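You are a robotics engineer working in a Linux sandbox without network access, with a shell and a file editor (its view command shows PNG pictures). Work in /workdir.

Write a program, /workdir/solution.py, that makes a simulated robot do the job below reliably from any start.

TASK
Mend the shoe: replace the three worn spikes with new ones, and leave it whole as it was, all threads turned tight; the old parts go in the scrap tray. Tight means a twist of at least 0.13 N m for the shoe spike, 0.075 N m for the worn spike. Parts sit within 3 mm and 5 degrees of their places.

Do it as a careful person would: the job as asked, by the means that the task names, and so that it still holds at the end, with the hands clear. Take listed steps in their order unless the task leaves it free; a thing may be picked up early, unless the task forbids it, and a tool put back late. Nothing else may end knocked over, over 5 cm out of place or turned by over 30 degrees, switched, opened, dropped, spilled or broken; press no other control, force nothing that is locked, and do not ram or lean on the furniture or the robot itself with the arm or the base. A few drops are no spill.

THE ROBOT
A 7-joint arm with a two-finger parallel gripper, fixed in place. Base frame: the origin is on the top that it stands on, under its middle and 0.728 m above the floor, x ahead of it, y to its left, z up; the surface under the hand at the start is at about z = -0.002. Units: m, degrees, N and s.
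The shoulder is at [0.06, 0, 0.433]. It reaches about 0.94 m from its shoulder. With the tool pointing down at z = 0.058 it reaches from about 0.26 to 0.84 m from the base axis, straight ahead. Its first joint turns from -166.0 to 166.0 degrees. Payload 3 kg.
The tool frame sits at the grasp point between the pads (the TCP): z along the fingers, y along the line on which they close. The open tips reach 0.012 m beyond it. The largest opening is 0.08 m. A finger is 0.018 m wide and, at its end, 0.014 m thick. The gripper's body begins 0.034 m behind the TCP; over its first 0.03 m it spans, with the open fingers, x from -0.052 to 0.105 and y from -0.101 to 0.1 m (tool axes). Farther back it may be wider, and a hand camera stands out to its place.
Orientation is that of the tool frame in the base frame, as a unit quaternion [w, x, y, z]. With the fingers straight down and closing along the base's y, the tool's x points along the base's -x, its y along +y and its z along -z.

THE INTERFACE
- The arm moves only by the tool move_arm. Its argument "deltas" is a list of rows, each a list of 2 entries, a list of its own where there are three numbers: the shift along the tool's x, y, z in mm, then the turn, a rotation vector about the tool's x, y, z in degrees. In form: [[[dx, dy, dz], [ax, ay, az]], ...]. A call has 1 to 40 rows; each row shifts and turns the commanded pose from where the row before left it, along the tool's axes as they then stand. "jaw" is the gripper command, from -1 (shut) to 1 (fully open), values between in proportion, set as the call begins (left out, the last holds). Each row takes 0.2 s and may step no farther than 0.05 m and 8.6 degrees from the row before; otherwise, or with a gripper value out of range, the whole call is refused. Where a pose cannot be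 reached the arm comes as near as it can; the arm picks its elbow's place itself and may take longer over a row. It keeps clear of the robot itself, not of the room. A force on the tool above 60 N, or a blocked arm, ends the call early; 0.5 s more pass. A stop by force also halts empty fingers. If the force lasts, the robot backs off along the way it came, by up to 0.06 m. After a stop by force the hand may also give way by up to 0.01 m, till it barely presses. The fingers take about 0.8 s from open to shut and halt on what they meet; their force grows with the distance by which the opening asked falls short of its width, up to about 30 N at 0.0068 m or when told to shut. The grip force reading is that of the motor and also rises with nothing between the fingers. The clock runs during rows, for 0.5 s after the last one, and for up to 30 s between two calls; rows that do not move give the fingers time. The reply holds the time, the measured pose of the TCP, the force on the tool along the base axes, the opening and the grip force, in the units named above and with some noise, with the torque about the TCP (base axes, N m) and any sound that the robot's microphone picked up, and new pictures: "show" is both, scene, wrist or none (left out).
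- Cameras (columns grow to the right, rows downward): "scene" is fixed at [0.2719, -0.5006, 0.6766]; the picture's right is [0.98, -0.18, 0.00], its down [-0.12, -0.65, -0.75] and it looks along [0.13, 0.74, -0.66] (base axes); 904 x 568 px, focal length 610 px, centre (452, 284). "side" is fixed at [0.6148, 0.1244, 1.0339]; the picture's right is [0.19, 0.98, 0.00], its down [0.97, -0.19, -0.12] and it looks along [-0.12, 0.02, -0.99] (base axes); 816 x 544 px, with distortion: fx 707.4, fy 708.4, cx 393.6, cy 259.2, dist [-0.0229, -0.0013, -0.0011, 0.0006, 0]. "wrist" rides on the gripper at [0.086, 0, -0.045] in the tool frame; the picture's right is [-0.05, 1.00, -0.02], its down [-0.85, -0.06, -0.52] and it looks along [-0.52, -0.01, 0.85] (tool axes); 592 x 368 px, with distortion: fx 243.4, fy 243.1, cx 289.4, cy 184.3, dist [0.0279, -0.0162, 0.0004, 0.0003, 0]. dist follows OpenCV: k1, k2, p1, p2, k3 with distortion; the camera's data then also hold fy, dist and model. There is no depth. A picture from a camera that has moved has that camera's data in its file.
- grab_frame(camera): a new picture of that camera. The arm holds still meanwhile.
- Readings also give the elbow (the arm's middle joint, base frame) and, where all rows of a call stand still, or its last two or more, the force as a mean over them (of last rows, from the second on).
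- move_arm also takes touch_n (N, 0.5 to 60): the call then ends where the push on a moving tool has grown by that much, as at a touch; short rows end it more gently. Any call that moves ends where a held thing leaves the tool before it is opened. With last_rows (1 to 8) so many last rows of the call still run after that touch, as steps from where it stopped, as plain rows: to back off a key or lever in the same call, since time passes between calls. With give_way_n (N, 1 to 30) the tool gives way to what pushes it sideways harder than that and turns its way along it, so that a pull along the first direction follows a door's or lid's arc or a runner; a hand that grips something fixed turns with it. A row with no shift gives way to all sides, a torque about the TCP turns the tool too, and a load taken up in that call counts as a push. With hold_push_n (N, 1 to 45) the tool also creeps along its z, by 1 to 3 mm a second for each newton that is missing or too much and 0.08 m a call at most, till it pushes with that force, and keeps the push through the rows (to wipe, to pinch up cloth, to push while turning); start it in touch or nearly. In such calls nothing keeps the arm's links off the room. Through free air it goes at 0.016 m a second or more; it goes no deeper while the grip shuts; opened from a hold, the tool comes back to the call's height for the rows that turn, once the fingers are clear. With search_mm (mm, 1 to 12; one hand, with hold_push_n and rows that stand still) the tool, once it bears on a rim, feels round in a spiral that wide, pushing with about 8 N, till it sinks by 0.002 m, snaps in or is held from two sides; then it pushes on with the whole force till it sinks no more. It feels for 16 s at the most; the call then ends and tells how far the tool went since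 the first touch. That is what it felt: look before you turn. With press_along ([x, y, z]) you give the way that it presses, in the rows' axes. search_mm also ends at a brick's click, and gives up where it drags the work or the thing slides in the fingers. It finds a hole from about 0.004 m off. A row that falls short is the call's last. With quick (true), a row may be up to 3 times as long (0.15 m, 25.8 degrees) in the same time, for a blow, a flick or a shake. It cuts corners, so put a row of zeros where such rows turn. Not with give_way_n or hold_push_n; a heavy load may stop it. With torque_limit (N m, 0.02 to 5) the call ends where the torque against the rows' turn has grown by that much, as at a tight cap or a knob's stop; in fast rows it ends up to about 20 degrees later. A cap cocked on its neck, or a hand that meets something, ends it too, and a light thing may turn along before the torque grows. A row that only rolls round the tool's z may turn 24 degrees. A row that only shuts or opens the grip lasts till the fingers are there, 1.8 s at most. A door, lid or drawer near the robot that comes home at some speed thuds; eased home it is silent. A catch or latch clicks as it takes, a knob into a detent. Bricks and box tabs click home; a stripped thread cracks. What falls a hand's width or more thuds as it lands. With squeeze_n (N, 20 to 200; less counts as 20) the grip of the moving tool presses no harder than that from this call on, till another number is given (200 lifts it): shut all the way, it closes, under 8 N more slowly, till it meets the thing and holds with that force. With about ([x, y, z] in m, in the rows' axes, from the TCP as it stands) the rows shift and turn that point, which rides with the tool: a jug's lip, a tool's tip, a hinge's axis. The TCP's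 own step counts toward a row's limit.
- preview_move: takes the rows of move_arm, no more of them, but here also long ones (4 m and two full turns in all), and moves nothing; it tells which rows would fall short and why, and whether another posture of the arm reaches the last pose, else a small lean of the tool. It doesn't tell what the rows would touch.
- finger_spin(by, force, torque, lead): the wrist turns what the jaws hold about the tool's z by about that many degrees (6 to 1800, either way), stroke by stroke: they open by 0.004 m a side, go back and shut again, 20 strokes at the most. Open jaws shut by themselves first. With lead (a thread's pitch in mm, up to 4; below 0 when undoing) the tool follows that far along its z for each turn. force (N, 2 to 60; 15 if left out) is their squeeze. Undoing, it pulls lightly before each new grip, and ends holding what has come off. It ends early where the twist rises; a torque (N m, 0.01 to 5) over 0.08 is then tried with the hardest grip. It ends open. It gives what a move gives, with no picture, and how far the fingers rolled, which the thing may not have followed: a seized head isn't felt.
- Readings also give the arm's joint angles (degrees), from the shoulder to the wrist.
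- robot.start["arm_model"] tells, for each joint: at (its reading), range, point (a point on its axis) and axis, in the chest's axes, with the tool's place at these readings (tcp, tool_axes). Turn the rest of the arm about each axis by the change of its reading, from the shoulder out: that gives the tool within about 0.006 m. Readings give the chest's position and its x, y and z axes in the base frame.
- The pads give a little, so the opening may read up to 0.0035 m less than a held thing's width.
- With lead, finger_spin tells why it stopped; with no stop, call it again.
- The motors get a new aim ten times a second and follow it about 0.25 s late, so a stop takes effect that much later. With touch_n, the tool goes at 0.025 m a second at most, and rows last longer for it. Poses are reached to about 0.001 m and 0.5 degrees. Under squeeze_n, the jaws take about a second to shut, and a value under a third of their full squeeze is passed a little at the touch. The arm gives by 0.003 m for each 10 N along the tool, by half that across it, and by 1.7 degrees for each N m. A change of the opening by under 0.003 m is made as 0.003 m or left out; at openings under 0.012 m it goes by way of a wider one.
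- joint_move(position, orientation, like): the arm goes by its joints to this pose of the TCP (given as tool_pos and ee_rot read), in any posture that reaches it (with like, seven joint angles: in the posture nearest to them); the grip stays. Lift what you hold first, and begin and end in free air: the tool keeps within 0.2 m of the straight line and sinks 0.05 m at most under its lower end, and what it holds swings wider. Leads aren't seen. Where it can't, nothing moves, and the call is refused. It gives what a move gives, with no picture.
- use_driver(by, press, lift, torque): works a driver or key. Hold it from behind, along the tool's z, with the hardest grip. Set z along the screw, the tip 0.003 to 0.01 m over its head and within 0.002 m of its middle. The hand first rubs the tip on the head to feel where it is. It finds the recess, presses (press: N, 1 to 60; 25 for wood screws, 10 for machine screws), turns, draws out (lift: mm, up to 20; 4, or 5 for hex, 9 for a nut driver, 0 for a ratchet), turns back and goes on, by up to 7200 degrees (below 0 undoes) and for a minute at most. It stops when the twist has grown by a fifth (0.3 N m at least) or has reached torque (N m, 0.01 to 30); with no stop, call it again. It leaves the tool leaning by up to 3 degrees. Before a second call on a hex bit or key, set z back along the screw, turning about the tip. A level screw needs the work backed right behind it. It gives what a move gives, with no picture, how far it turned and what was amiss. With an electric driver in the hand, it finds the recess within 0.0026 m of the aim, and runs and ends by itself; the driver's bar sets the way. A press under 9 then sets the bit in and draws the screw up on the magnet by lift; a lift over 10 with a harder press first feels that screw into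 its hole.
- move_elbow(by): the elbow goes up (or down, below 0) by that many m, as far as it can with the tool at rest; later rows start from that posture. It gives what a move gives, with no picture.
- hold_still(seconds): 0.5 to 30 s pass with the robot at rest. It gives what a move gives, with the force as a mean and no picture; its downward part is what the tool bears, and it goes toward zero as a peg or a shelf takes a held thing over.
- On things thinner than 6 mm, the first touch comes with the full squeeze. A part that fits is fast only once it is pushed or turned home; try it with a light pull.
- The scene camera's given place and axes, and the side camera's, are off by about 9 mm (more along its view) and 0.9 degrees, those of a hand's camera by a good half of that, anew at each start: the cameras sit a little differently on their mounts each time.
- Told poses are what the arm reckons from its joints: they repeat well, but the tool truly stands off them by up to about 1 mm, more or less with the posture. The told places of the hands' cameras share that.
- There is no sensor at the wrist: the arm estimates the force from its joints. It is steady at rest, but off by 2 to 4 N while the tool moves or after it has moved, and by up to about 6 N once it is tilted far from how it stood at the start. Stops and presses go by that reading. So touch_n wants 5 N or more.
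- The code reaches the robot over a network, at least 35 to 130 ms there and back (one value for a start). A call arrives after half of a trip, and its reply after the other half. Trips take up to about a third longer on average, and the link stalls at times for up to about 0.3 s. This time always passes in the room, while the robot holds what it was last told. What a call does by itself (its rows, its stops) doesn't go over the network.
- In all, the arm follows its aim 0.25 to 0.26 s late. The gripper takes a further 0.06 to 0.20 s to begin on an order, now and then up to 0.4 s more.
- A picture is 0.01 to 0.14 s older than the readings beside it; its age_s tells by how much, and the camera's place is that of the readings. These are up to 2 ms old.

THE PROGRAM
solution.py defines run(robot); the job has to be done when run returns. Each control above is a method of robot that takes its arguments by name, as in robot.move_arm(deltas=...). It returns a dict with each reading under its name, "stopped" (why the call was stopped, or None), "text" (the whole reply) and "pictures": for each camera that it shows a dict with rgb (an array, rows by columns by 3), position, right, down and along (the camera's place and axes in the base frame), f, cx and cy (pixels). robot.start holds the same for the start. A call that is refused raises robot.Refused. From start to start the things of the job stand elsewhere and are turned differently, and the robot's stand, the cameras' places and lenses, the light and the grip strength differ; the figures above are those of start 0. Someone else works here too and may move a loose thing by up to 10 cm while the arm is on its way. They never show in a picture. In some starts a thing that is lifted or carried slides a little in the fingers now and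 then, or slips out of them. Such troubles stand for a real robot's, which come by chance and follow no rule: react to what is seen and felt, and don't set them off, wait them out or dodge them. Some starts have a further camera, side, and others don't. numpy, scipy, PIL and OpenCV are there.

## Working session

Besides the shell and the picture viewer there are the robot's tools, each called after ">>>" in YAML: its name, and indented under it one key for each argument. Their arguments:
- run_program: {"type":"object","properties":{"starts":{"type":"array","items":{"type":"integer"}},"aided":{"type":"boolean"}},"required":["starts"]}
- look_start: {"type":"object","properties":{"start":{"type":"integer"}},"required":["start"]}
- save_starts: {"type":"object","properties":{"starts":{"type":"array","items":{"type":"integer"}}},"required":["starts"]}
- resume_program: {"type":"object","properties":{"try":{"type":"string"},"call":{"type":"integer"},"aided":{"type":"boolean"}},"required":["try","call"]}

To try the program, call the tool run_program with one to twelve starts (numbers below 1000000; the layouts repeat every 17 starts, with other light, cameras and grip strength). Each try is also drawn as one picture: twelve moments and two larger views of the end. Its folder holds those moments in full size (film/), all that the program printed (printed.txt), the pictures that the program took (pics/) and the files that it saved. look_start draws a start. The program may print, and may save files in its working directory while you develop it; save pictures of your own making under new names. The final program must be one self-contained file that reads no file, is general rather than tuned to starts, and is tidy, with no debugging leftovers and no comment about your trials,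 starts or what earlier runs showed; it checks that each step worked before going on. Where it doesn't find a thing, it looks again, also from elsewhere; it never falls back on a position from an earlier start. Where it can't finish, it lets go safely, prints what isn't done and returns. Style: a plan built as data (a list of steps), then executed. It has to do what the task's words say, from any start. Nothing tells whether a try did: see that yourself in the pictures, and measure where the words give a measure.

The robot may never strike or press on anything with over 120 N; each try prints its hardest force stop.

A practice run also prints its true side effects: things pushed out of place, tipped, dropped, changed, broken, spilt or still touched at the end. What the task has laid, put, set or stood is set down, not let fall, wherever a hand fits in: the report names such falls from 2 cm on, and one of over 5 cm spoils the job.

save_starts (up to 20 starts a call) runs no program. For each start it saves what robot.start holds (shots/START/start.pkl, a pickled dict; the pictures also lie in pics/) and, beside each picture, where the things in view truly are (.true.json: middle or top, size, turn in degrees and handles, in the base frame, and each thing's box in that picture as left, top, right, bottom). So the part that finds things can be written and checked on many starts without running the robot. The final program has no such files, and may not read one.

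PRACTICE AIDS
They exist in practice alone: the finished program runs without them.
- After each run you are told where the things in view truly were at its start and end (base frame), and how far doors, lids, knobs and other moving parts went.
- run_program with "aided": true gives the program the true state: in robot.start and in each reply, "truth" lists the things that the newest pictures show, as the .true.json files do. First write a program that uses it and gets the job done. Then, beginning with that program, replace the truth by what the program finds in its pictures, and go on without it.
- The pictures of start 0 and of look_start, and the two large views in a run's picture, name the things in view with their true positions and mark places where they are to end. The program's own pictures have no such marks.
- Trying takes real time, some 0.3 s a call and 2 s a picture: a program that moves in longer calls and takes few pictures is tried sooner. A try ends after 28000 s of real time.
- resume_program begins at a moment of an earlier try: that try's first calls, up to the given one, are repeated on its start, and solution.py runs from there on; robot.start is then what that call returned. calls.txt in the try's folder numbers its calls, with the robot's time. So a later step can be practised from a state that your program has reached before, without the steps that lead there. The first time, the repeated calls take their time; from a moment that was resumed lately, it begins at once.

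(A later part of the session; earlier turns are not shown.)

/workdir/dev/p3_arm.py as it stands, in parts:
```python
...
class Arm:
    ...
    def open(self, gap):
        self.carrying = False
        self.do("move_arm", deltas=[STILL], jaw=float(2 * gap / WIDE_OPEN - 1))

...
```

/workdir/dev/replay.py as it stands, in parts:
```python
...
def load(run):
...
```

```bash
cd /workdir/dev && cp ../solution.py final_v4.py && md5sum final_v4.py ../solution.py
```

```text
80d07e33f44f052298e51dfc432ba717  final_v4.py
80d07e33f44f052298e51dfc432ba717  ../solution.py
```

>>> run_program:
  starts: [7004,7005,7006,7007,7008,7009,7010,7011,7014,7015,7016,7020]

```text
start 7004: the program ran to its end; ended at 1046 s after 510 calls; force stops 0; side effects: none; picture: runs/037_start7004/film.png
truly, at the start (base frame, m): shoe spike middle [0.456, 0.077, 0.126], turned -140.0 degrees; shoe spike middle [0.403, -0.151, 0.004], turned 35.0 degrees; shoe spike middle [0.503, 0.085, 0.126], turned -140.0 degrees; shoe spike middle [0.507, 0.15, 0.126], turned -140.0 degrees; shoe spike middle [0.536, 0.115, 0.126], turned -140.0 degrees; shoe spike middle [0.329, 0.197, 0.004], turned -67.0 degrees; shoe spike middle [0.339, 0.119, 0.004], turned -105.0 degrees; worn spike middle [0.593, 0.22, 0.126], turned -140.0 degrees; worn spike middle [0.471, 0.123, 0.126], turned -140.0 degrees; worn spike middle [0.621, 0.187, 0.126], turned -140.0 degrees; spike scrap top [0.669, 0.345, 0.001], turned -130.0 degrees
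truly, at the end (base frame, m): shoe spike middle [0.456, 0.077, 0.126], turned -140.0 degrees; shoe spike middle [0.471, 0.123, 0.126], turned 136.0 degrees; shoe spike middle [0.503, 0.085, 0.126], turned -140.0 degrees; shoe spike middle [0.507, 0.15, 0.126], turned -140.0 degrees; shoe spike middle [0.536, 0.115, 0.126], turned -140.0 degrees; shoe spike middle [0.621, 0.187, 0.126], turned -27.0 degrees; shoe spike middle [0.593, 0.22, 0.126], turned -22.0 degrees; worn spike middle [0.684, 0.369, 0.008], turned -96.0 degrees; worn spike middle [0.648, 0.333, 0.008], turned -105.0 degrees; worn spike middle [0.671, 0.346, 0.008], turned -48.0 degrees; spike scrap top [0.671, 0.346, 0.001], turned -130.0 degrees; spike block middle [0.379, -0.016, 0.004], turned -84.0 degrees; scrap tray middle [0.671, 0.346, 0.007], turned -130.0 degrees
The shoe is mended.

start 7005: the program ran to its end; ended at 1202 s after 586 calls; force stops 0; side effects: none; picture: runs/037_start7005/film.png
truly, at the start (base frame, m): shoe spike middle [0.331, -0.208, -0.001], turned -14.0 degrees; shoe spike middle [0.616, -0.195, 0.152], turned -50.0 degrees; shoe spike middle [0.553, -0.309, -0.001], turned -73.0 degrees; shoe spike middle [0.581, -0.151, 0.152], turned -50.0 degrees; shoe spike middle [0.843, -0.069, -0.001], turned 154.0 degrees; shoe spike middle [0.493, -0.043, 0.152], turned -50.0 degrees; shoe spike middle [0.534, -0.008, 0.152], turned -50.0 degrees; worn spike middle [0.673, -0.215, 0.152], turned -50.0 degrees; worn spike middle [0.626, -0.113, 0.152], turned -50.0 degrees; worn spike middle [0.664, -0.155, 0.152], turned -50.0 degrees; spike scrap top [0.404, 0.135, -0.004], turned -34.0 degrees; scrap tray middle [0.404, 0.135, 0.004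], turned -34.0 degrees
truly, at the end (base frame, m): shoe spike middle [0.664, -0.155, 0.152], turned 39.0 degrees; shoe spike middle [0.616, -0.195, 0.152], turned -50.0 degrees; shoe spike middle [0.626, -0.113, 0.152], turned -49.0 degrees; shoe spike middle [0.581, -0.151, 0.152], turned -50.0 degrees; shoe spike middle [0.673, -0.215, 0.152], turned -11.0 degrees; shoe spike middle [0.493, -0.043, 0.152], turned -49.0 degrees; shoe spike middle [0.534, -0.008, 0.152], turned -49.0 degrees; worn spike middle [0.42, 0.162, 0.004], turned 48.0 degrees; worn spike middle [0.404, 0.135, 0.004], turned 79.0 degrees; worn spike middle [0.389, 0.109, 0.004], turned 37.0 degrees; spike scrap top [0.404, 0.135, -0.004], turned -34.0 degrees; spike block middle [0.755, -0.369, -0.001], turned 67.0 degrees
start new spike 1 in its thread: the new spike is not where it was expected
The shoe is mended.

start 7006: the program ran to its end; ended at 1192 s after 662 calls; force stops 0; side effects: none; picture: runs/037_start7006/film.png
truly, at the start (base frame, m): shoe spike middle [0.353, -0.521, 0.131], turned -84.0 degrees; shoe spike middle [0.552, -0.647, 0.003], turned -140.0 degrees; shoe spike middle [0.374, -0.475, 0.131], turned -84.0 degrees; shoe spike middle [0.319, -0.434, 0.131], turned -84.0 degrees; shoe spike middle [0.084, -0.332, 0.003], turned 27.0 degrees; shoe spike middle [0.308, -0.318, 0.131], turned -84.0 degrees; shoe spike middle [0.274, -0.565, 0.003], turned 101.0 degrees; worn spike middle [0.322, -0.481, 0.131], turned -84.0 degrees; worn spike middle [0.367, -0.429, 0.131], turned -84.0 degrees; worn spike middle [0.352, -0.313, 0.131], turned -84.0 degrees; spike scrap top [0.407, -0.219, 0.0], turned -105.0 degrees; lid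 middle [0.557, 0.076, 0.177], turned -59.0 degrees; air freshener can middle [0.557, 0.076, 0.089], turned -59.0 degrees; scrap tray middle [0.407, -0.219, 0.007], turned -105.0 degrees
truly, at the end (base frame, m): 
start new spike 3 in its thread: the new spike is not where it was expected
The shoe is mended.

start 7007: the program ran to its end; ended at 1067 s after 501 calls; force stops 0; side effects: none; picture: runs/037_start7007/film.png
truly, at the start (base frame, m): shoe spike middle [0.559, 0.289, 0.138], turned 6.0 degrees; shoe spike middle [0.443, 0.083, 0.003], turned -72.0 degrees; shoe spike middle [0.511, 0.312, 0.138], turned 6.0 degrees; shoe spike middle [0.705, 0.421, 0.003], turned -147.0 degrees; shoe spike middle [0.461, 0.305, 0.138], turned 6.0 degrees; shoe spike middle [0.511, 0.491, 0.003], turned 95.0 degrees; shoe spike middle [0.338, 0.289, 0.138], turned 6.0 degrees; worn spike middle [0.517, 0.257, 0.138], turned 6.0 degrees; worn spike middle [0.467, 0.253, 0.138], turned 6.0 degrees; worn spike middle [0.343, 0.242, 0.138], turned 6.0 degrees; spike scrap top [0.172, 0.314, 0.0], turned -30.0 degrees; spike block middle [0.687, 0.275, 0.003], turned 143.0 degrees
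truly, at the end (base frame, m): shoe spike middle [0.559, 0.289, 0.138], turned 6.0 degrees; shoe spike middle [0.467, 0.253, 0.138], turned -3.0 degrees; shoe spike middle [0.511, 0.312, 0.138], turned 7.0 degrees; shoe spike middle [0.517, 0.257, 0.138], turned -100.0 degrees; shoe spike middle [0.461, 0.305, 0.138], turned 6.0 degrees; shoe spike middle [0.343, 0.242, 0.138], turned 138.0 degrees; shoe spike middle [0.338, 0.289, 0.138], turned 7.0 degrees; worn spike middle [0.186, 0.339, 0.007], turned 50.0 degrees; worn spike middle [0.173, 0.314, 0.007], turned 95.0 degrees; worn spike middle [0.158, 0.29, 0.007], turned -149.0 degrees; spike scrap top [0.172, 0.314, 0.0], turned -30.0 degrees; spike block middle [0.687, 0.275, 0.003], turned 143.0 degrees; paperback middle [0.934, 0.378, 0.082], turned -177.0 degrees
The shoe is mended.

start 7008: the program ran to its end; ended at 1050 s after 553 calls; force stops 0; side effects: none; picture: runs/037_start7008/film.png
truly, at the start (base frame, m): shoe spike middle [0.349, 0.378, 0.143], turned -84.0 degrees; shoe spike middle [0.455, 0.479, 0.0], turned 105.0 degrees; shoe spike middle [0.374, 0.43, 0.143], turned -84.0 degrees; shoe spike middle [0.312, 0.477, 0.143], turned -84.0 degrees; shoe spike middle [0.366, 0.482, 0.143], turned -84.0 degrees; shoe spike middle [0.212, 0.183, 0.0], turned -100.0 degrees; shoe spike middle [0.4, 0.186, 0.0], turned 1.0 degrees; worn spike middle [0.315, 0.424, 0.143], turned -84.0 degrees; worn spike middle [0.301, 0.608, 0.143], turned -84.0 degrees; worn spike middle [0.352, 0.613, 0.143], turned -84.0 degrees; spike scrap top [0.238, 0.791, -0.004], turned -122.0 degrees; lid middle [0.202, 0.42, 0.206], turned 7.0 degrees; air freshener can middle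 [0.202, 0.42, 0.102], turned 7.0 degrees; succulent middle [0.191, 0.56, 0.048], turned 108.0 degrees
truly, at the end (base frame, m): shoe spike middle [0.349, 0.378, 0.143], turned -84.0 degrees; shoe spike middle [0.352, 0.613, 0.143], turned 123.0 degrees; shoe spike middle [0.374, 0.43, 0.143], turned -84.0 degrees; shoe spike middle [0.312, 0.477, 0.143], turned -84.0 degrees; shoe spike middle [0.366, 0.482, 0.143], turned -84.0 degrees; shoe spike middle [0.315, 0.424, 0.143], turned -70.0 degrees; shoe spike middle [0.301, 0.608, 0.143], turned -131.0 degrees; worn spike middle [0.238, 0.795, 0.005], turned 135.0 degrees; worn spike middle [0.224, 0.77, 0.004], turned 163.0 degrees; worn spike middle [0.254, 0.767, 0.005], turned -111.0 degrees; spike scrap top [0.238, 0.793, -0.004], turned -122.0 degrees; lid middle [0.202, 0.42, 0.206], turned 7.0 degrees; air freshener can middle [0.202, 0.42, 0.102], turned 7.0 degrees; spike block middle [0.34, 0.299, 0.0], turned -53.0 degrees; succulent middle [0.191, 0.56, 0.048], turned 108.0 degrees
The shoe is mended.

start 7009: the program ran to its end; ended at 990 s after 501 calls; force stops 0; side effects: none; picture: runs/037_start7009/film.png
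truly, at the start (base frame, m): shoe spike middle [0.288, 0.354, 0.152], turned -97.0 degrees; shoe spike middle [0.264, 0.408, 0.152], turned -97.0 degrees; shoe spike middle [0.325, 0.401, 0.152], turned -97.0 degrees; shoe spike middle [0.413, 0.431, 0.003], turned -111.0 degrees; shoe spike middle [0.101, 0.506, 0.003], turned -155.0 degrees; shoe spike middle [0.429, 0.274, 0.003], turned 143.0 degrees; shoe spike middle [0.344, 0.592, 0.152], turned -97.0 degrees; worn spike middle [0.291, 0.598, 0.152], turned -97.0 degrees; worn spike middle [0.273, 0.463, 0.152], turned -97.0 degrees; worn spike middle [0.33, 0.456, 0.152], turned -97.0 degrees; spike scrap top [0.162, 0.654, -0.001], turned 134.0 degrees; soda crystals tub middle [0.572, 0.474, 0.061], turned -53.0 degrees
truly, at the end (base frame, m): shoe spike middle [0.288, 0.354, 0.152], turned -96.0 degrees; shoe spike middle [0.264, 0.408, 0.152], turned -96.0 degrees; shoe spike middle [0.325, 0.401, 0.152], turned -96.0 degrees; shoe spike middle [0.33, 0.456, 0.152], turned -45.0 degrees; shoe spike middle [0.291, 0.598, 0.152], turned -25.0 degrees; shoe spike middle [0.273, 0.463, 0.152], turned -73.0 degrees; shoe spike middle [0.344, 0.592, 0.152], turned -96.0 degrees; worn spike middle [0.163, 0.655, 0.007], turned -154.0 degrees; worn spike middle [0.147, 0.683, 0.007], turned -151.0 degrees; worn spike middle [0.136, 0.639, 0.007], turned 128.0 degrees; spike scrap top [0.162, 0.655, -0.001], turned 134.0 degrees; soda crystals tub middle [0.572, 0.474, 0.061], turned -53.0 degrees; spike block middle [0.209, 0.232, 0.003], turned 22.0 degrees; stout can middle [0.369, 0.124, 0.054], turned 35.0 degrees; scrap tray middle [0.162, 0.655, 0.007], turned 134.0 degrees
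The shoe is mended.

start 7010: the program ran to its end; ended at 1367 s after 708 calls; force stops 0; side effects: none; picture: runs/037_start7010/film.png
truly, at the start (base frame, m): shoe spike middle [0.199, 0.34, 0.141], turned -131.0 degrees; shoe spike middle [0.209, 0.396, 0.141], turned -131.0 degrees; shoe spike middle [0.073, 0.351, 0.0], turned -63.0 degrees; shoe spike middle [0.244, 0.433, 0.141], turned -131.0 degrees; shoe spike middle [0.034, 0.323, 0.0], turned -144.0 degrees; shoe spike middle [0.179, 0.266, 0.0], turned -146.0 degrees; shoe spike middle [0.369, 0.497, 0.141], turned -131.0 degrees; worn spike middle [0.331, 0.529, 0.141], turned -131.0 degrees; worn spike middle [0.253, 0.357, 0.141], turned -131.0 degrees; worn spike middle [0.285, 0.398, 0.141], turned -131.0 degrees; spike scrap top [0.414, 0.636, -0.004], turned -140.0 degrees
truly, at the end (base frame, m): shoe spike middle [0.199, 0.34, 0.141], turned -130.0 degrees; shoe spike middle [0.209, 0.396, 0.141], turned -130.0 degrees; shoe spike middle [0.285, 0.398, 0.141], turned 47.0 degrees; shoe spike middle [0.244, 0.433, 0.141], turned -130.0 degrees; shoe spike middle [0.331, 0.529, 0.141], turned 125.0 degrees; shoe spike middle [0.253, 0.357, 0.141], turned -88.0 degrees; shoe spike middle [0.369, 0.497, 0.141], turned -130.0 degrees; worn spike middle [0.415, 0.637, 0.004], turned 53.0 degrees; worn spike middle [0.44, 0.652, 0.004], turned -158.0 degrees; worn spike middle [0.4, 0.663, 0.004], turned -63.0 degrees; spike scrap top [0.414, 0.636, -0.004], turned -140.0 degrees; scrap tray middle [0.414, 0.636, 0.004], turned -140.0 degrees
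start new spike 3 in its thread: the arm did not get to its place (stopped in row 3: the force on the tool changed by as much as was asked; the commanded pose now lies on the row's line, as far along as the tool got)
start new spike 3 in its thread: the arm did not get to its place (stopped in row 3: the force on the tool changed by as much as was asked; the commanded pose now lies on the row's line, as far along as the tool got)
start new spike 3 in its thread: the arm did not get to its place (stopped in row 3: the force on the tool changed by as much as was asked; the commanded pose now lies on the row's line, as far along as the tool got)
start new spike 3 in its thread: the arm did not get to its place (stopped in row 3: the force on the tool changed by as much as was asked; the commanded pose now lies on the row's line, as far along as the tool got)
start new spike 3 in its thread: the arm did not get to its place (stopped in row 3: the force on the tool changed by as much as was asked; the commanded pose now lies on the row's line, as far along as the tool got)
The shoe is mended.

start 7011: the program ran to its end; ended at 1391 s after 796 calls; force stops 0; side effects: none; picture: runs/037_start7011/film.png
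truly, at the start (base frame, m): shoe spike middle [0.246, 0.323, 0.143], turned -95.0 degrees; shoe spike middle [0.472, 0.207, 0.005], turned 99.0 degrees; shoe spike middle [0.278, 0.367, 0.143], turned -95.0 degrees; shoe spike middle [0.116, 0.418, 0.005], turned -137.0 degrees; shoe spike middle [0.507, 0.406, 0.005], turned -71.0 degrees; shoe spike middle [0.24, 0.548, 0.143], turned -95.0 degrees; shoe spike middle [0.289, 0.544, 0.143], turned -95.0 degrees; worn spike middle [0.281, 0.418, 0.143], turned -95.0 degrees; worn spike middle [0.228, 0.423, 0.143], turned -95.0 degrees; worn spike middle [0.222, 0.372, 0.143], turned -95.0 degrees; spike scrap top [0.262, 0.722, 0.002], turned -61.0 degrees
truly, at the end (base frame, m): shoe spike middle [0.246, 0.323, 0.143], turned -95.0 degrees; shoe spike middle [0.281, 0.418, 0.143], turned 129.0 degrees; shoe spike middle [0.278, 0.367, 0.143], turned -95.0 degrees; shoe spike middle [0.228, 0.423, 0.143], turned -13.0 degrees; shoe spike middle [0.222, 0.372, 0.143], turned -19.0 degrees; shoe spike middle [0.24, 0.548, 0.143], turned -94.0 degrees; shoe spike middle [0.289, 0.544, 0.143], turned -95.0 degrees; worn spike middle [0.288, 0.739, 0.009], turned -108.0 degrees; worn spike middle [0.262, 0.724, 0.009], turned -54.0 degrees; worn spike middle [0.276, 0.698, 0.009], turned -23.0 degrees; spike scrap top [0.262, 0.722, 0.002], turned -61.0 degrees; scrap tray middle [0.262, 0.722, 0.009], turned -61.0 degrees
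start new spike 3 in its thread: the spike slipped out of the fingers
start new spike 3 in its thread: the spike slipped out of the fingers
The shoe is mended.

start 7014: the program ran to its end; ended at 1159 s after 573 calls; force stops 0; side effects: none; picture: runs/037_start7014/film.png
truly, at the start (base frame, m): shoe spike middle [0.349, 0.219, 0.136], turned -95.0 degrees; shoe spike middle [0.325, 0.267, 0.136], turned -95.0 degrees; shoe spike middle [0.54, 0.427, 0.001], turned -55.0 degrees; shoe spike middle [0.332, 0.316, 0.136], turned -95.0 degrees; shoe spike middle [0.487, 0.028, 0.001], turned -57.0 degrees; shoe spike middle [0.272, 0.215, 0.001], turned 168.0 degrees; shoe spike middle [0.392, 0.435, 0.136], turned -95.0 degrees; worn spike middle [0.344, 0.439, 0.136], turned -95.0 degrees; worn spike middle [0.383, 0.312, 0.136], turned -95.0 degrees; worn spike middle [0.381, 0.262, 0.136], turned -95.0 degrees; spike scrap top [0.419, 0.6, -0.002], turned -75.0 degrees; scrap tray middle [0.419, 0.6, 0.005], turned -75.0 degrees; spike block middle [0.338, 0.035, 0.001], turned 38.0 degrees
truly, at the end (base frame, m): shoe spike middle [0.349, 0.219, 0.136], turned -94.0 degrees; shoe spike middle [0.325, 0.267, 0.136], turned -94.0 degrees; shoe spike middle [0.344, 0.439, 0.136], turned 36.0 degrees; shoe spike middle [0.332, 0.316, 0.136], turned -95.0 degrees; shoe spike middle [0.383, 0.312, 0.136], turned 59.0 degrees; shoe spike middle [0.381, 0.262, 0.136], turned 37.0 degrees; shoe spike middle [0.392, 0.435, 0.136], turned -95.0 degrees; worn spike middle [0.419, 0.6, 0.005], turned -25.0 degrees; worn spike middle [0.434, 0.576, 0.005], turned -18.0 degrees; worn spike middle [0.404, 0.626, 0.005], turned -8.0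 degrees; spike scrap top [0.419, 0.6, -0.002], turned -75.0 degrees; scrap tray middle [0.419, 0.6, 0.005], turned -75.0 degrees
The shoe is mended.

start 7015: the program ran to its end; ended at 1046 s after 542 calls; force stops 0; side effects: none; picture: runs/037_start7015/film.png
truly, at the start (base frame, m): shoe spike middle [0.467, 0.404, 0.152], turned 2.0 degrees; shoe spike middle [0.417, 0.37, 0.152], turned 2.0 degrees; shoe spike middle [0.729, 0.318, -0.001], turned 7.0 degrees; shoe spike middle [0.361, 0.37, 0.152], turned 2.0 degrees; shoe spike middle [0.672, 0.42, -0.001], turned -58.0 degrees; shoe spike middle [0.684, 0.514, -0.001], turned -59.0 degrees; shoe spike middle [0.219, 0.421, 0.152], turned 2.0 degrees; worn spike middle [0.358, 0.429, 0.152], turned 2.0 degrees; worn spike middle [0.414, 0.433, 0.152], turned 2.0 degrees; worn spike middle [0.221, 0.367, 0.152], turned 2.0 degrees; spike scrap top [0.036, 0.465, -0.004], turned 14.0 degrees
truly, at the end (base frame, m): shoe spike middle [0.467, 0.404, 0.152], turned 2.0 degrees; shoe spike middle [0.417, 0.37, 0.152], turned 2.0 degrees; shoe spike middle [0.221, 0.367, 0.152], turned -159.0 degrees; shoe spike middle [0.361, 0.37, 0.152], turned 4.0 degrees; shoe spike middle [0.414, 0.433, 0.152], turned 128.0 degrees; shoe spike middle [0.358, 0.429, 0.152], turned 130.0 degrees; shoe spike middle [0.219, 0.421, 0.152], turned 3.0 degrees; worn spike middle [0.068, 0.466, 0.004], turned 40.0 degrees; worn spike middle [0.036, 0.466, 0.004], turned 33.0 degrees; worn spike middle [0.009, 0.45, 0.004], turned 39.0 degrees; spike scrap top [0.036, 0.465, -0.004], turned 14.0 degrees; scrap tray middle [0.036, 0.465, 0.004], turned 14.0 degrees
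The shoe is mended.

start 7016: the program ran to its end; ended at 1051 s after 505 calls; force stops 0; side effects: none; picture: runs/037_start7016/film.png
truly, at the start (base frame, m): shoe spike middle [0.739, 0.375, 0.004], turned 114.0 degrees; shoe spike middle [0.455, 0.289, 0.141], turned -2.0 degrees; shoe spike middle [0.516, 0.173, 0.004], turned 105.0 degrees; shoe spike middle [0.405, 0.293, 0.141], turned -2.0 degrees; shoe spike middle [0.406, 0.346, 0.141], turned -2.0 degrees; shoe spike middle [0.279, 0.3, 0.141], turned -2.0 degrees; shoe spike middle [0.74, 0.216, 0.004], turned -129.0 degrees; worn spike middle [0.503, 0.316, 0.141], turned -2.0 degrees; worn spike middle [0.457, 0.346, 0.141], turned -2.0 degrees; worn spike middle [0.281, 0.348, 0.141], turned -2.0 degrees; spike scrap top [0.35, 0.149, 0.001], turned -71.0 degrees; scrap tray middle [0.35, 0.149, 0.008], turned -71.0 degrees; spike block middle [0.663, 0.259, 0.004], turned 90.0 degrees
truly, at the end (base frame, m): shoe spike middle [0.457, 0.346, 0.141], turned 92.0 degrees; shoe spike middle [0.455, 0.289, 0.141], turned -1.0 degrees; shoe spike middle [0.281, 0.348, 0.141], turned 167.0 degrees; shoe spike middle [0.405, 0.293, 0.141], turned -1.0 degrees; shoe spike middle [0.406, 0.346, 0.141], turned -1.0 degrees; shoe spike middle [0.279, 0.3, 0.141], turned -1.0 degrees; shoe spike middle [0.503, 0.316, 0.141], turned -62.0 degrees; worn spike middle [0.35, 0.179, 0.008], turned 75.0 degrees; worn spike middle [0.325, 0.135, 0.008], turned -9.0 degrees; worn spike middle [0.35, 0.15, 0.008], turned 8.0 degrees; spike scrap top [0.35, 0.149, 0.001], turned -71.0 degrees; scrap tray middle [0.35, 0.149, 0.008], turned -71.0 degrees; spike block middle [0.663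, 0.259, 0.004], turned 90.0 degrees
The shoe is mended.

start 7020: the program ran to its end; ended at 1132 s after 610 calls; force stops 0; side effects: none; picture: runs/037_start7020/film.png
truly, at the start (base frame, m): shoe spike middle [0.351, -0.155, 0.005], turned -120.0 degrees; shoe spike middle [0.42, 0.104, 0.145], turned -140.0 degrees; shoe spike middle [0.457, 0.06, 0.145], turned -140.0 degrees; shoe spike middle [0.388, -0.045, 0.005], turned 162.0 degrees; shoe spike middle [0.495, 0.095, 0.145], turned -140.0 degrees; shoe spike middle [0.265, -0.081, 0.005], turned 125.0 degrees; shoe spike middle [0.592, 0.179, 0.145], turned -140.0 degrees; worn spike middle [0.402, 0.051, 0.145], turned -140.0 degrees; worn spike middle [0.461, 0.136, 0.145], turned -140.0 degrees; worn spike middle [0.56, 0.217, 0.145], turned -140.0 degrees; spike scrap top [0.755, 0.319, 0.001], turned -97.0 degrees
truly, at the end (base frame, m): shoe spike middle [0.461, 0.136, 0.145], turned 148.0 degrees; shoe spike middle [0.42, 0.104, 0.145], turned -139.0 degrees; shoe spike middle [0.457, 0.06, 0.145], turned -139.0 degrees; shoe spike middle [0.402, 0.051, 0.145], turned -89.0 degrees; shoe spike middle [0.495, 0.095, 0.145], turned -139.0 degrees; shoe spike middle [0.56, 0.217, 0.145], turned -66.0 degrees; shoe spike middle [0.592, 0.179, 0.145], turned -138.0 degrees; worn spike middle [0.756, 0.347, 0.009], turned -173.0 degrees; worn spike middle [0.729, 0.319, 0.009], turned 83.0 degrees; worn spike middle [0.757, 0.291, 0.009], turned 179.0 degrees; spike scrap top [0.756, 0.32, 0.001], turned -97.0 degrees; scrap tray middle [0.756, 0.32, 0.009], turned -97.0 degrees
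start new spike 2 in its thread: the new spike is not where it was expected
The shoe is mended.
```

```bash
cd /workdir && md5sum solution.py dev/final_v4.py && ls runs/037_start7006 runs/037_start7006/film && ls runs/037_start7006/pics | tail -6 && grep -n -i "changed by" runs/037_start7010/calls.txt | head -30; head -5 runs/037_start7010/calls.txt
```

```text
80d07e33f44f052298e51dfc432ba717  solution.py
80d07e33f44f052298e51dfc432ba717  dev/final_v4.py
runs/037_start7006:
calls.txt
film
film.png
pics
printed.txt
solution.py

runs/037_start7006/film:
00_0s.png
01_36s.png
02_77s.png
03_143s.png
04_202s.png
05_284s.png
06_362s.png
07_512s.png
08_636s.png
09_877s.png
10_1028s.png
11_1192s.png
684_wrist.json
684_wrist.png
698_wrist.json
698_wrist.png
711_wrist.json
711_wrist.png
1 1.4 s move_arm
2 3.0 s preview_move
3 6.5 s move_arm
4 7.3 s move_arm
5 7.3 s grab_frame
```

View /workdir/runs/037_start7006/film.png

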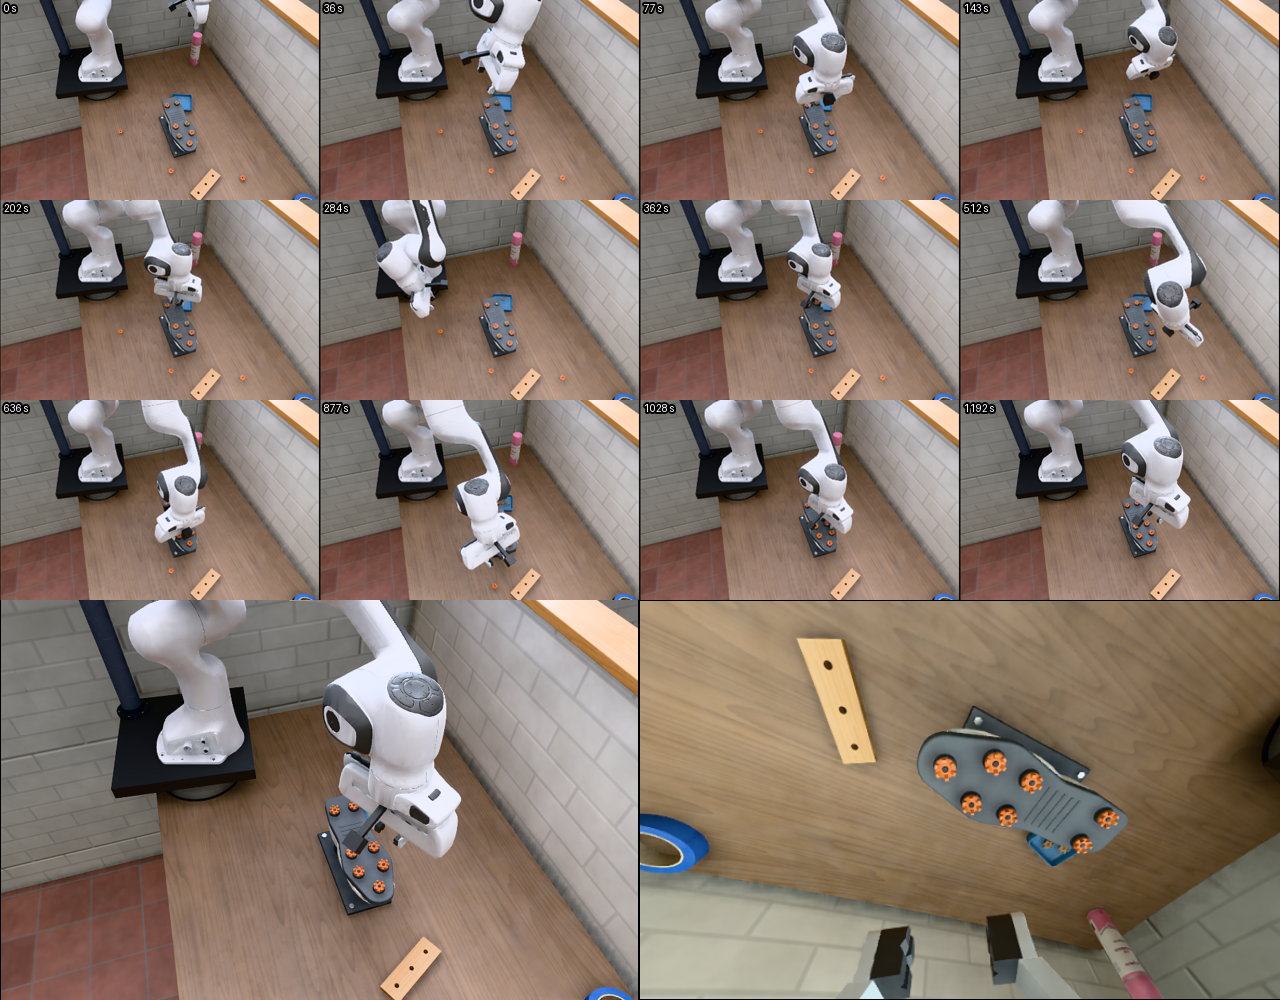

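```bash
cd /workdir && cat > /tmp/tr.py <<'EOF'
import json,glob,numpy as np,cv2
run='runs/037_start7006'
P=np.array([0.407,-0.219,0.007])
out=[]
for j in sorted(glob.glob(run+'/pics/*_wrist.json')):
    c=json.load(open(j))
    R=np.array([c['right'],c['down'],c['along']]);q=R@(P-np.array(c['position']))
    if q[2]<=0: continue
    u,v=c['cx']+c['f']*q[0]/q[2],c['cy']+c['f']*q[1]/q[2]
    if 80<u<510 and 60<v<300 and q[2]<0.4 and np.hypot(*(P[:2]-np.array(c['position'])[:2]))<0.13:
        im=cv2.imread(j[:-4]+'png');p=cv2.resize(cv2.getRectSubPix(im,(120,120),(u,v)),(240,240),interpolation=cv2.INTER_CUBIC)
        cv2.putText(p,j.split('/')[-1][:3],(3,16),0,0.55,(255,255,255),2);out.append(p)
out=out[-10:]
while len(out)%5: out.append(np.zeros_like(out[0]))
cv2.imwrite('view/tray7006.png',np.vstack([np.hstack(out[i:i+5]) for i in range(0,len(out),5)]))
EOF
python /tmp/tr.py
```

```text
(no output)
```

View /workdir/view/tray7006.png

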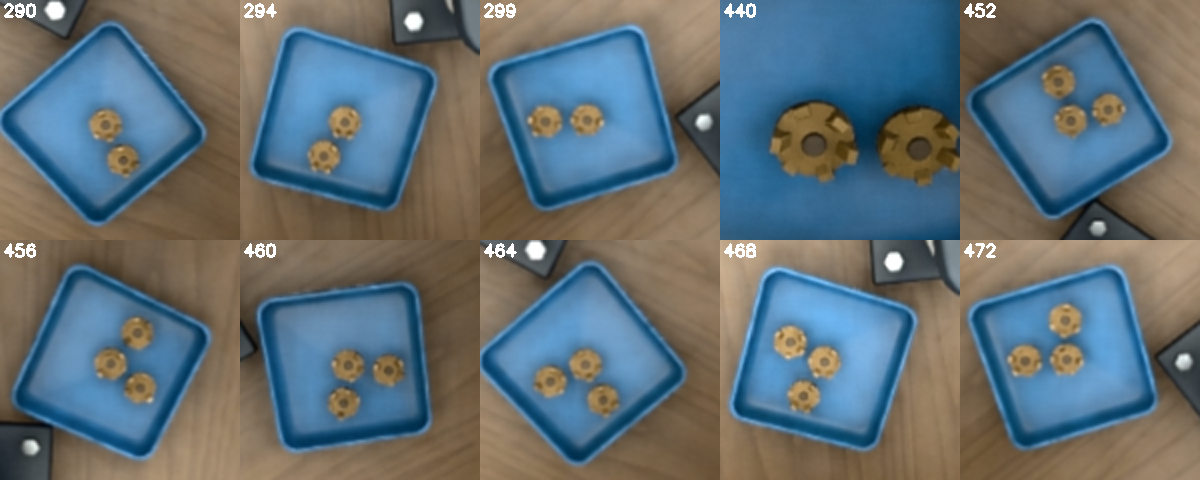

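View /workdir/runs/037_start7010/film.png

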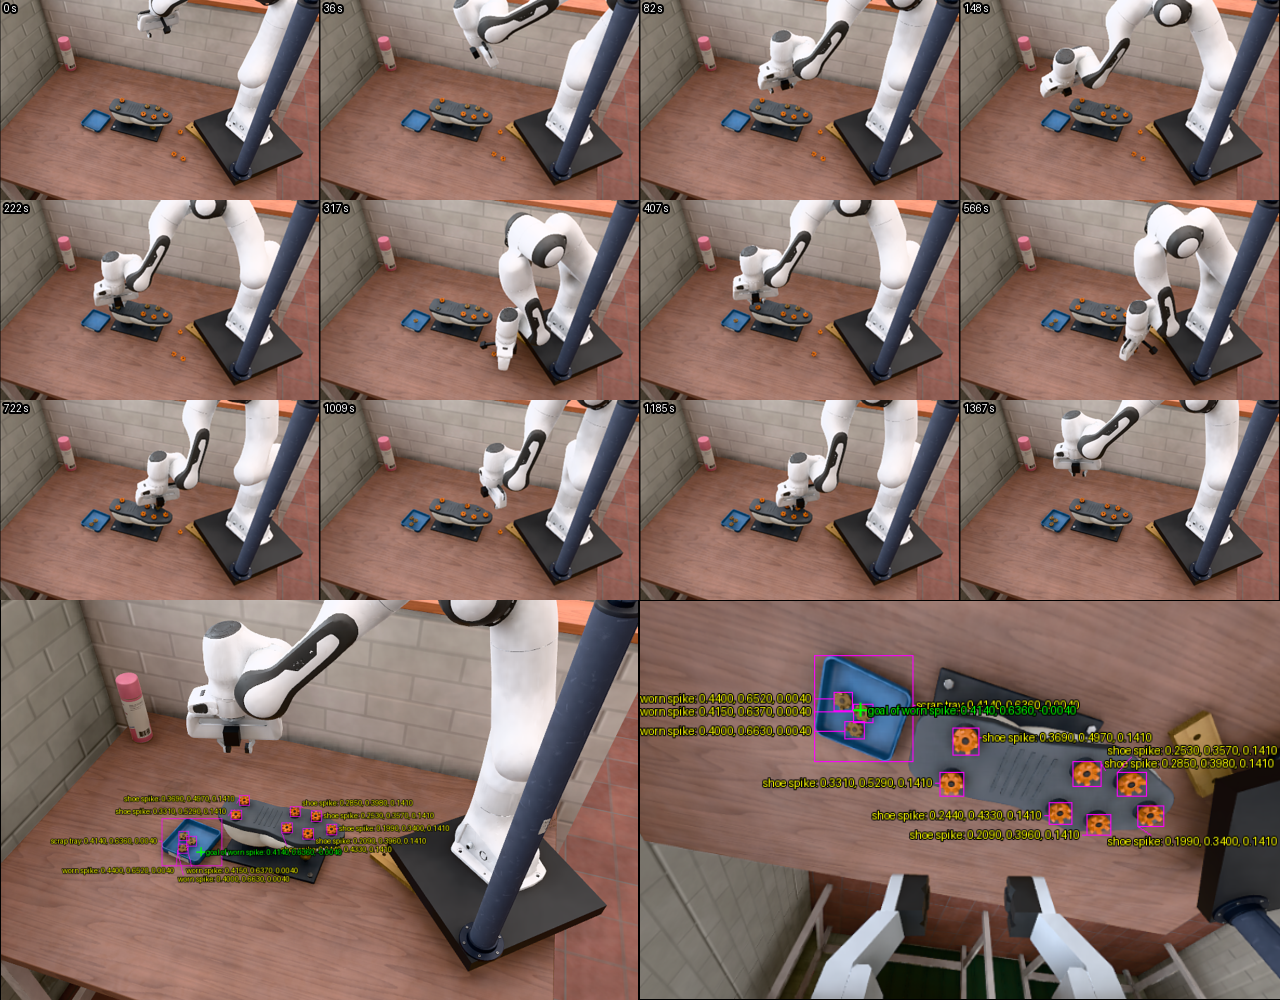

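```bash
cd /workdir && awk '$2>740 && $2<1030' runs/037_start7010/calls.txt | awk '{printf "%s:%s:%s  ", $1,$2,$4; if (NR%6==0) print ""}'; echo; cat dev/build.py
```

```text
384:742.5:move_arm  385:743.3:move_arm  386:744.2:move_arm  387:745.6:move_arm  388:747.5:move_arm  389:748.7:move_arm  
390:750.4:joint_move  391:750.4:preview_move  392:751.1:move_arm  393:751.2:grab_frame  394:751.2:preview_move  395:753.4:move_arm  
396:754.1:move_arm  397:754.2:grab_frame  398:754.3:preview_move  399:756.4:move_arm  400:757.1:move_arm  401:757.2:grab_frame  
402:757.3:preview_move  403:759.4:move_arm  404:760.2:move_arm  405:760.2:grab_frame  406:760.3:preview_move  407:762.5:move_arm  
408:763.2:move_arm  409:763.2:grab_frame  410:766.4:joint_move  411:766.4:preview_move  412:767.1:move_arm  413:767.2:grab_frame  
414:777.8:joint_move  415:777.8:preview_move  416:778.5:move_arm  417:778.6:grab_frame  418:778.7:preview_move  419:780.8:move_arm  
420:781.6:move_arm  421:781.6:grab_frame  422:781.7:preview_move  423:783.8:move_arm  424:784.6:move_arm  425:784.6:grab_frame  
426:784.7:preview_move  427:786.8:move_arm  428:787.6:move_arm  429:787.6:grab_frame  430:791.8:move_arm  431:795.0:move_arm  
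432:799.9:move_arm  433:805.9:move_arm  434:818.6:joint_move  435:818.6:preview_move  436:820.1:move_arm  437:822.8:move_arm  
438:824.3:move_arm  439:824.4:preview_move  440:828.4:move_arm  441:829.1:move_arm  442:829.2:grab_frame  443:829.2:preview_move  
444:831.4:move_arm  445:832.1:move_arm  446:832.2:grab_frame  447:832.3:preview_move  448:834.4:move_arm  449:835.1:move_arm  
450:835.2:grab_frame  451:835.3:preview_move  452:837.4:move_arm  453:838.2:move_arm  454:838.3:grab_frame  455:843.5:move_arm  
456:847.1:move_arm  457:852.4:move_arm  458:858.6:move_arm  459:868.0:joint_move  460:868.1:preview_move  461:869.4:move_arm  
462:872.0:move_arm  463:873.6:move_arm  464:873.7:preview_move  465:877.7:move_arm  466:878.4:move_arm  467:878.4:grab_frame  
468:878.5:preview_move  469:880.7:move_arm  470:881.4:move_arm  471:881.5:grab_frame  472:881.5:preview_move  473:883.7:move_arm  
474:884.4:move_arm  475:884.5:grab_frame  476:884.5:preview_move  477:886.7:move_arm  478:887.4:move_arm  479:887.5:grab_frame  
480:892.7:move_arm  481:895.8:move_arm  482:900.9:move_arm  483:906.6:move_arm  484:915.5:joint_move  485:915.5:preview_move  
486:916.9:move_arm  487:919.6:move_arm  488:921.2:move_arm  489:921.3:preview_move  490:925.2:move_arm  491:926.0:move_arm  
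492:926.1:grab_frame  493:926.2:preview_move  494:928.3:move_arm  495:929.1:move_arm  496:929.1:grab_frame  497:929.2:preview_move  
498:931.3:move_arm  499:932.1:move_arm  500:932.1:grab_frame  501:932.2:preview_move  502:934.3:move_arm  503:935.1:move_arm  
504:935.1:grab_frame  505:939.2:move_arm  506:942.4:move_arm  507:947.8:move_arm  508:953.9:move_arm  509:962.5:joint_move  
510:962.5:preview_move  511:963.9:move_arm  512:966.6:move_arm  513:968.1:move_arm  514:968.2:preview_move  515:972.4:move_arm  
516:973.1:move_arm  517:973.1:grab_frame  518:973.2:preview_move  519:975.4:move_arm  520:976.1:move_arm  521:976.2:grab_frame  
522:976.2:preview_move  523:978.4:move_arm  524:979.1:move_arm  525:979.2:grab_frame  526:979.2:preview_move  527:981.5:move_arm  
528:982.2:move_arm  529:982.2:grab_frame  530:986.5:move_arm  531:989.7:move_arm  532:994.6:move_arm  533:1000.5:move_arm  
534:1009.2:joint_move  535:1009.3:preview_move  536:1010.6:move_arm  537:1013.2:move_arm  538:1014.8:move_arm  539:1014.9:preview_move  
540:1018.9:move_arm  541:1019.6:move_arm  542:1019.6:grab_frame  543:1019.7:preview_move  544:1021.9:move_arm  545:1022.6:move_arm  
546:1022.6:grab_frame  547:1022.7:preview_move  548:1024.8:move_arm  549:1025.6:move_arm  550:1025.6:grab_frame  551:1025.7:preview_move  
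552:1027.9:move_arm  553:1028.6:move_arm  554:1028.6:grab_frame  
import sys,glob
final='final' in sys.argv
out=[]
for f in sorted(glob.glob('/workdir/dev/p[0-9]_*.py')):
    L=[l for l in open(f).read().rstrip('\n').split('\n') if not l.endswith('# part') and not(final and l.endswith('# dev'))]
    out.append('\n'.join(L))
s='\n\n\n'.join(out)+'\n'
for a in sys.argv[1:]:
    if a.endswith('.py'): s+=open(a).read()
open('/workdir/solution.py','w').write(s)
compile(s,'solution.py','exec'); print(len(s.split('\n')),'lines')
```

```bash
cd /workdir/dev && grep -n "log(" p3_arm.py p4_job.py | head -60; cat replay.py
```

```text
p3_arm.py:197:        log('   !' if ex else '   .', control, {a: len(b) if a == 'deltas' else np.round(b, 2).tolist() for a, b in arguments.items()}, r['tool_pos'], self.pose.polar[3:].round(), r['finger_gap'], r['force'], r['wrist_torque'][2], np.round(r['joint angles']).astype(int).tolist(), *ex)  # dev
p3_arm.py:219:        DEV['pics'].append(dict(pic=p, truth=reply.get('truth'), mount=self.mount, last={k: v for k, v in self.reading.items() if k not in ('pictures', 'truth')})); log('   . picture', len(DEV['pics']) - 1)  # dev
p3_arm.py:249:                log('  ranked', round(cost, 1), pose.place, pose.polar[3:].round(), 'room', round(self.clearance(pose, obstacles, gap), 4))  # dev
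p3_arm.py:334:        if 'would fall short' in reply: log('  preview', stops[-1].polar, len(rows), str(reply['would fall short'])[:200])  # dev
p3_arm.py:392:        log('  swing refused', self.angles.round(), angles.round())  # dev
p3_arm.py:415:        log('  no crossing', target.polar)  # dev
p3_arm.py:430:            log('  no way', pose.polar, bool(stops))  # dev
p4_job.py:84:        log('on_sole', [(len(m.blobs), round(float(m.orangeness), 2), round(float(m.radius), 4)) for m in marks])  # dev
p4_job.py:125:        log('chart', 'R', self.radius, 'table', self.room.table, 'spares', self.spares, [len(s.blobs) for s in spares], self.tray, len(self.room.tops), len(self.room.solid))  # dev
p4_job.py:169:                log('find_spare', last_seen, [(s.place, len(s.blobs)) for s in found])  # dev
p4_job.py:186:        log('find_dropped', [(s.place, len(s.blobs), s.orangeness) for s in found])  # dev
p4_job.py:201:                log('tray', tray.middle, round(tray.half, 4), round(tray.turn), 'holds', round(self.scrapped, 2))  # dev
p4_job.py:251:        log('see', round(fit.likeness, 3), 'off', ((fit.place - place) @ self.arm.pose.axes * 1000).round(1), 'in line', ((view.nearest_in_line(fit.place, place) - place) @ self.arm.pose.axes * 1000).round(1), 'axis', fit.axis @ self.arm.pose.axes)  # dev
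p4_job.py:282:        log('go_over', first, last, (room * 1000).round())  # dev
p4_job.py:383:            true('touch', seat); log('touch height', self.arm.pose.place - pose.place)  # dev
p4_job.py:551:            log('STEP', step.label)  # dev
p4_job.py:555:            if not isinstance(trouble, Trouble): log('TROUBLE EXC', traceback.format_exc())  # dev
p4_job.py:556:            log('TROUBLE', step.label, trouble); DEV['troubles'] = DEV.get('troubles', 0) + 1  # dev
p4_job.py:582:    except Exception: log(traceback.format_exc()); print(traceback.format_exc()[-60:])  # dev
from p4_job import *
import glob, json, pickle
def load(run):
    st=pickle.load(open(f'../shots/{run[9:]}/start.pkl','rb'))
    class R: start=st
    arm=Arm(R,Room([p['position'] for n,p in st['pictures'].items() if n!='wrist']))
    v0=View(st['pictures']['wrist']); rel=arm.pose.axes.T@v0.axes; V=[]
    for f in sorted(glob.glob(f'../runs/{run}/pics/*_wrist.png'))[1:]:
        p=json.load(open(f[:-3]+'json')); p['rgb']=cv2.imread(f)[...,::-1]
        v=View(p); T=v.axes@rel.T; v.pose=Pose.of(v.place-T@arm.camera,T); gap=0.08 if len(V)<19 else 0.0 if len(V)<25 else 0.032
        fb=np.vstack([corners([(-0.012,0.012),(gap/2-0.002,gap/2+0.017),(0.018,)]),corners([(-0.014,0.014),(gap/2-0.002,gap/2+0.03),(-0.04,)])])
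        for s in (1,-1): v.hide(v.pose.carry(fb*[1,s,1]))
        V.append(v)
    return Scout(arm),V
def replay(run,felt):
    s,V=load(run); high,over,close=V[:6],V[6:14],V[14:19]
    seen=[b for v in high for b in sole_blobs(v)]; s.set_mount(rough_mount(seen),V)
    s.shoe=np.median([m.place for m in spots(seen,SOLE_HEIGHTS,0.016,3)],0)
    marks=s.on_sole(high+over); s.set_mount(calibrate(marks),V); s.shoe=np.mean([m.place for m in marks],0)
    s.chart([high,over,close],s.on_sole(V[:19]),felt); s.set_mount(s.arm.mount,V); s.overview=over
    return s,V
```

```bash
cd /workdir/dev && cat > ../solution.py <<'EOF'
def run(robot):
    s = robot.start
    for k in ("clock", "tool_pos", "ee_rot", "force", "wrist_torque", "finger_gap", "joint angles", "elbow", "stopped"):
        print(k, s.get(k))
    for cam in ("scene", "side", "wrist"):
        try:
            robot.grab_frame(camera=cam)
        except Exception as e:
            print(cam, str(e)[:60])
    r = robot.hold_still(seconds=1.5)
    print("rest", r["force"], r["wrist_torque"])
EOF
```

```text
(no output)
```

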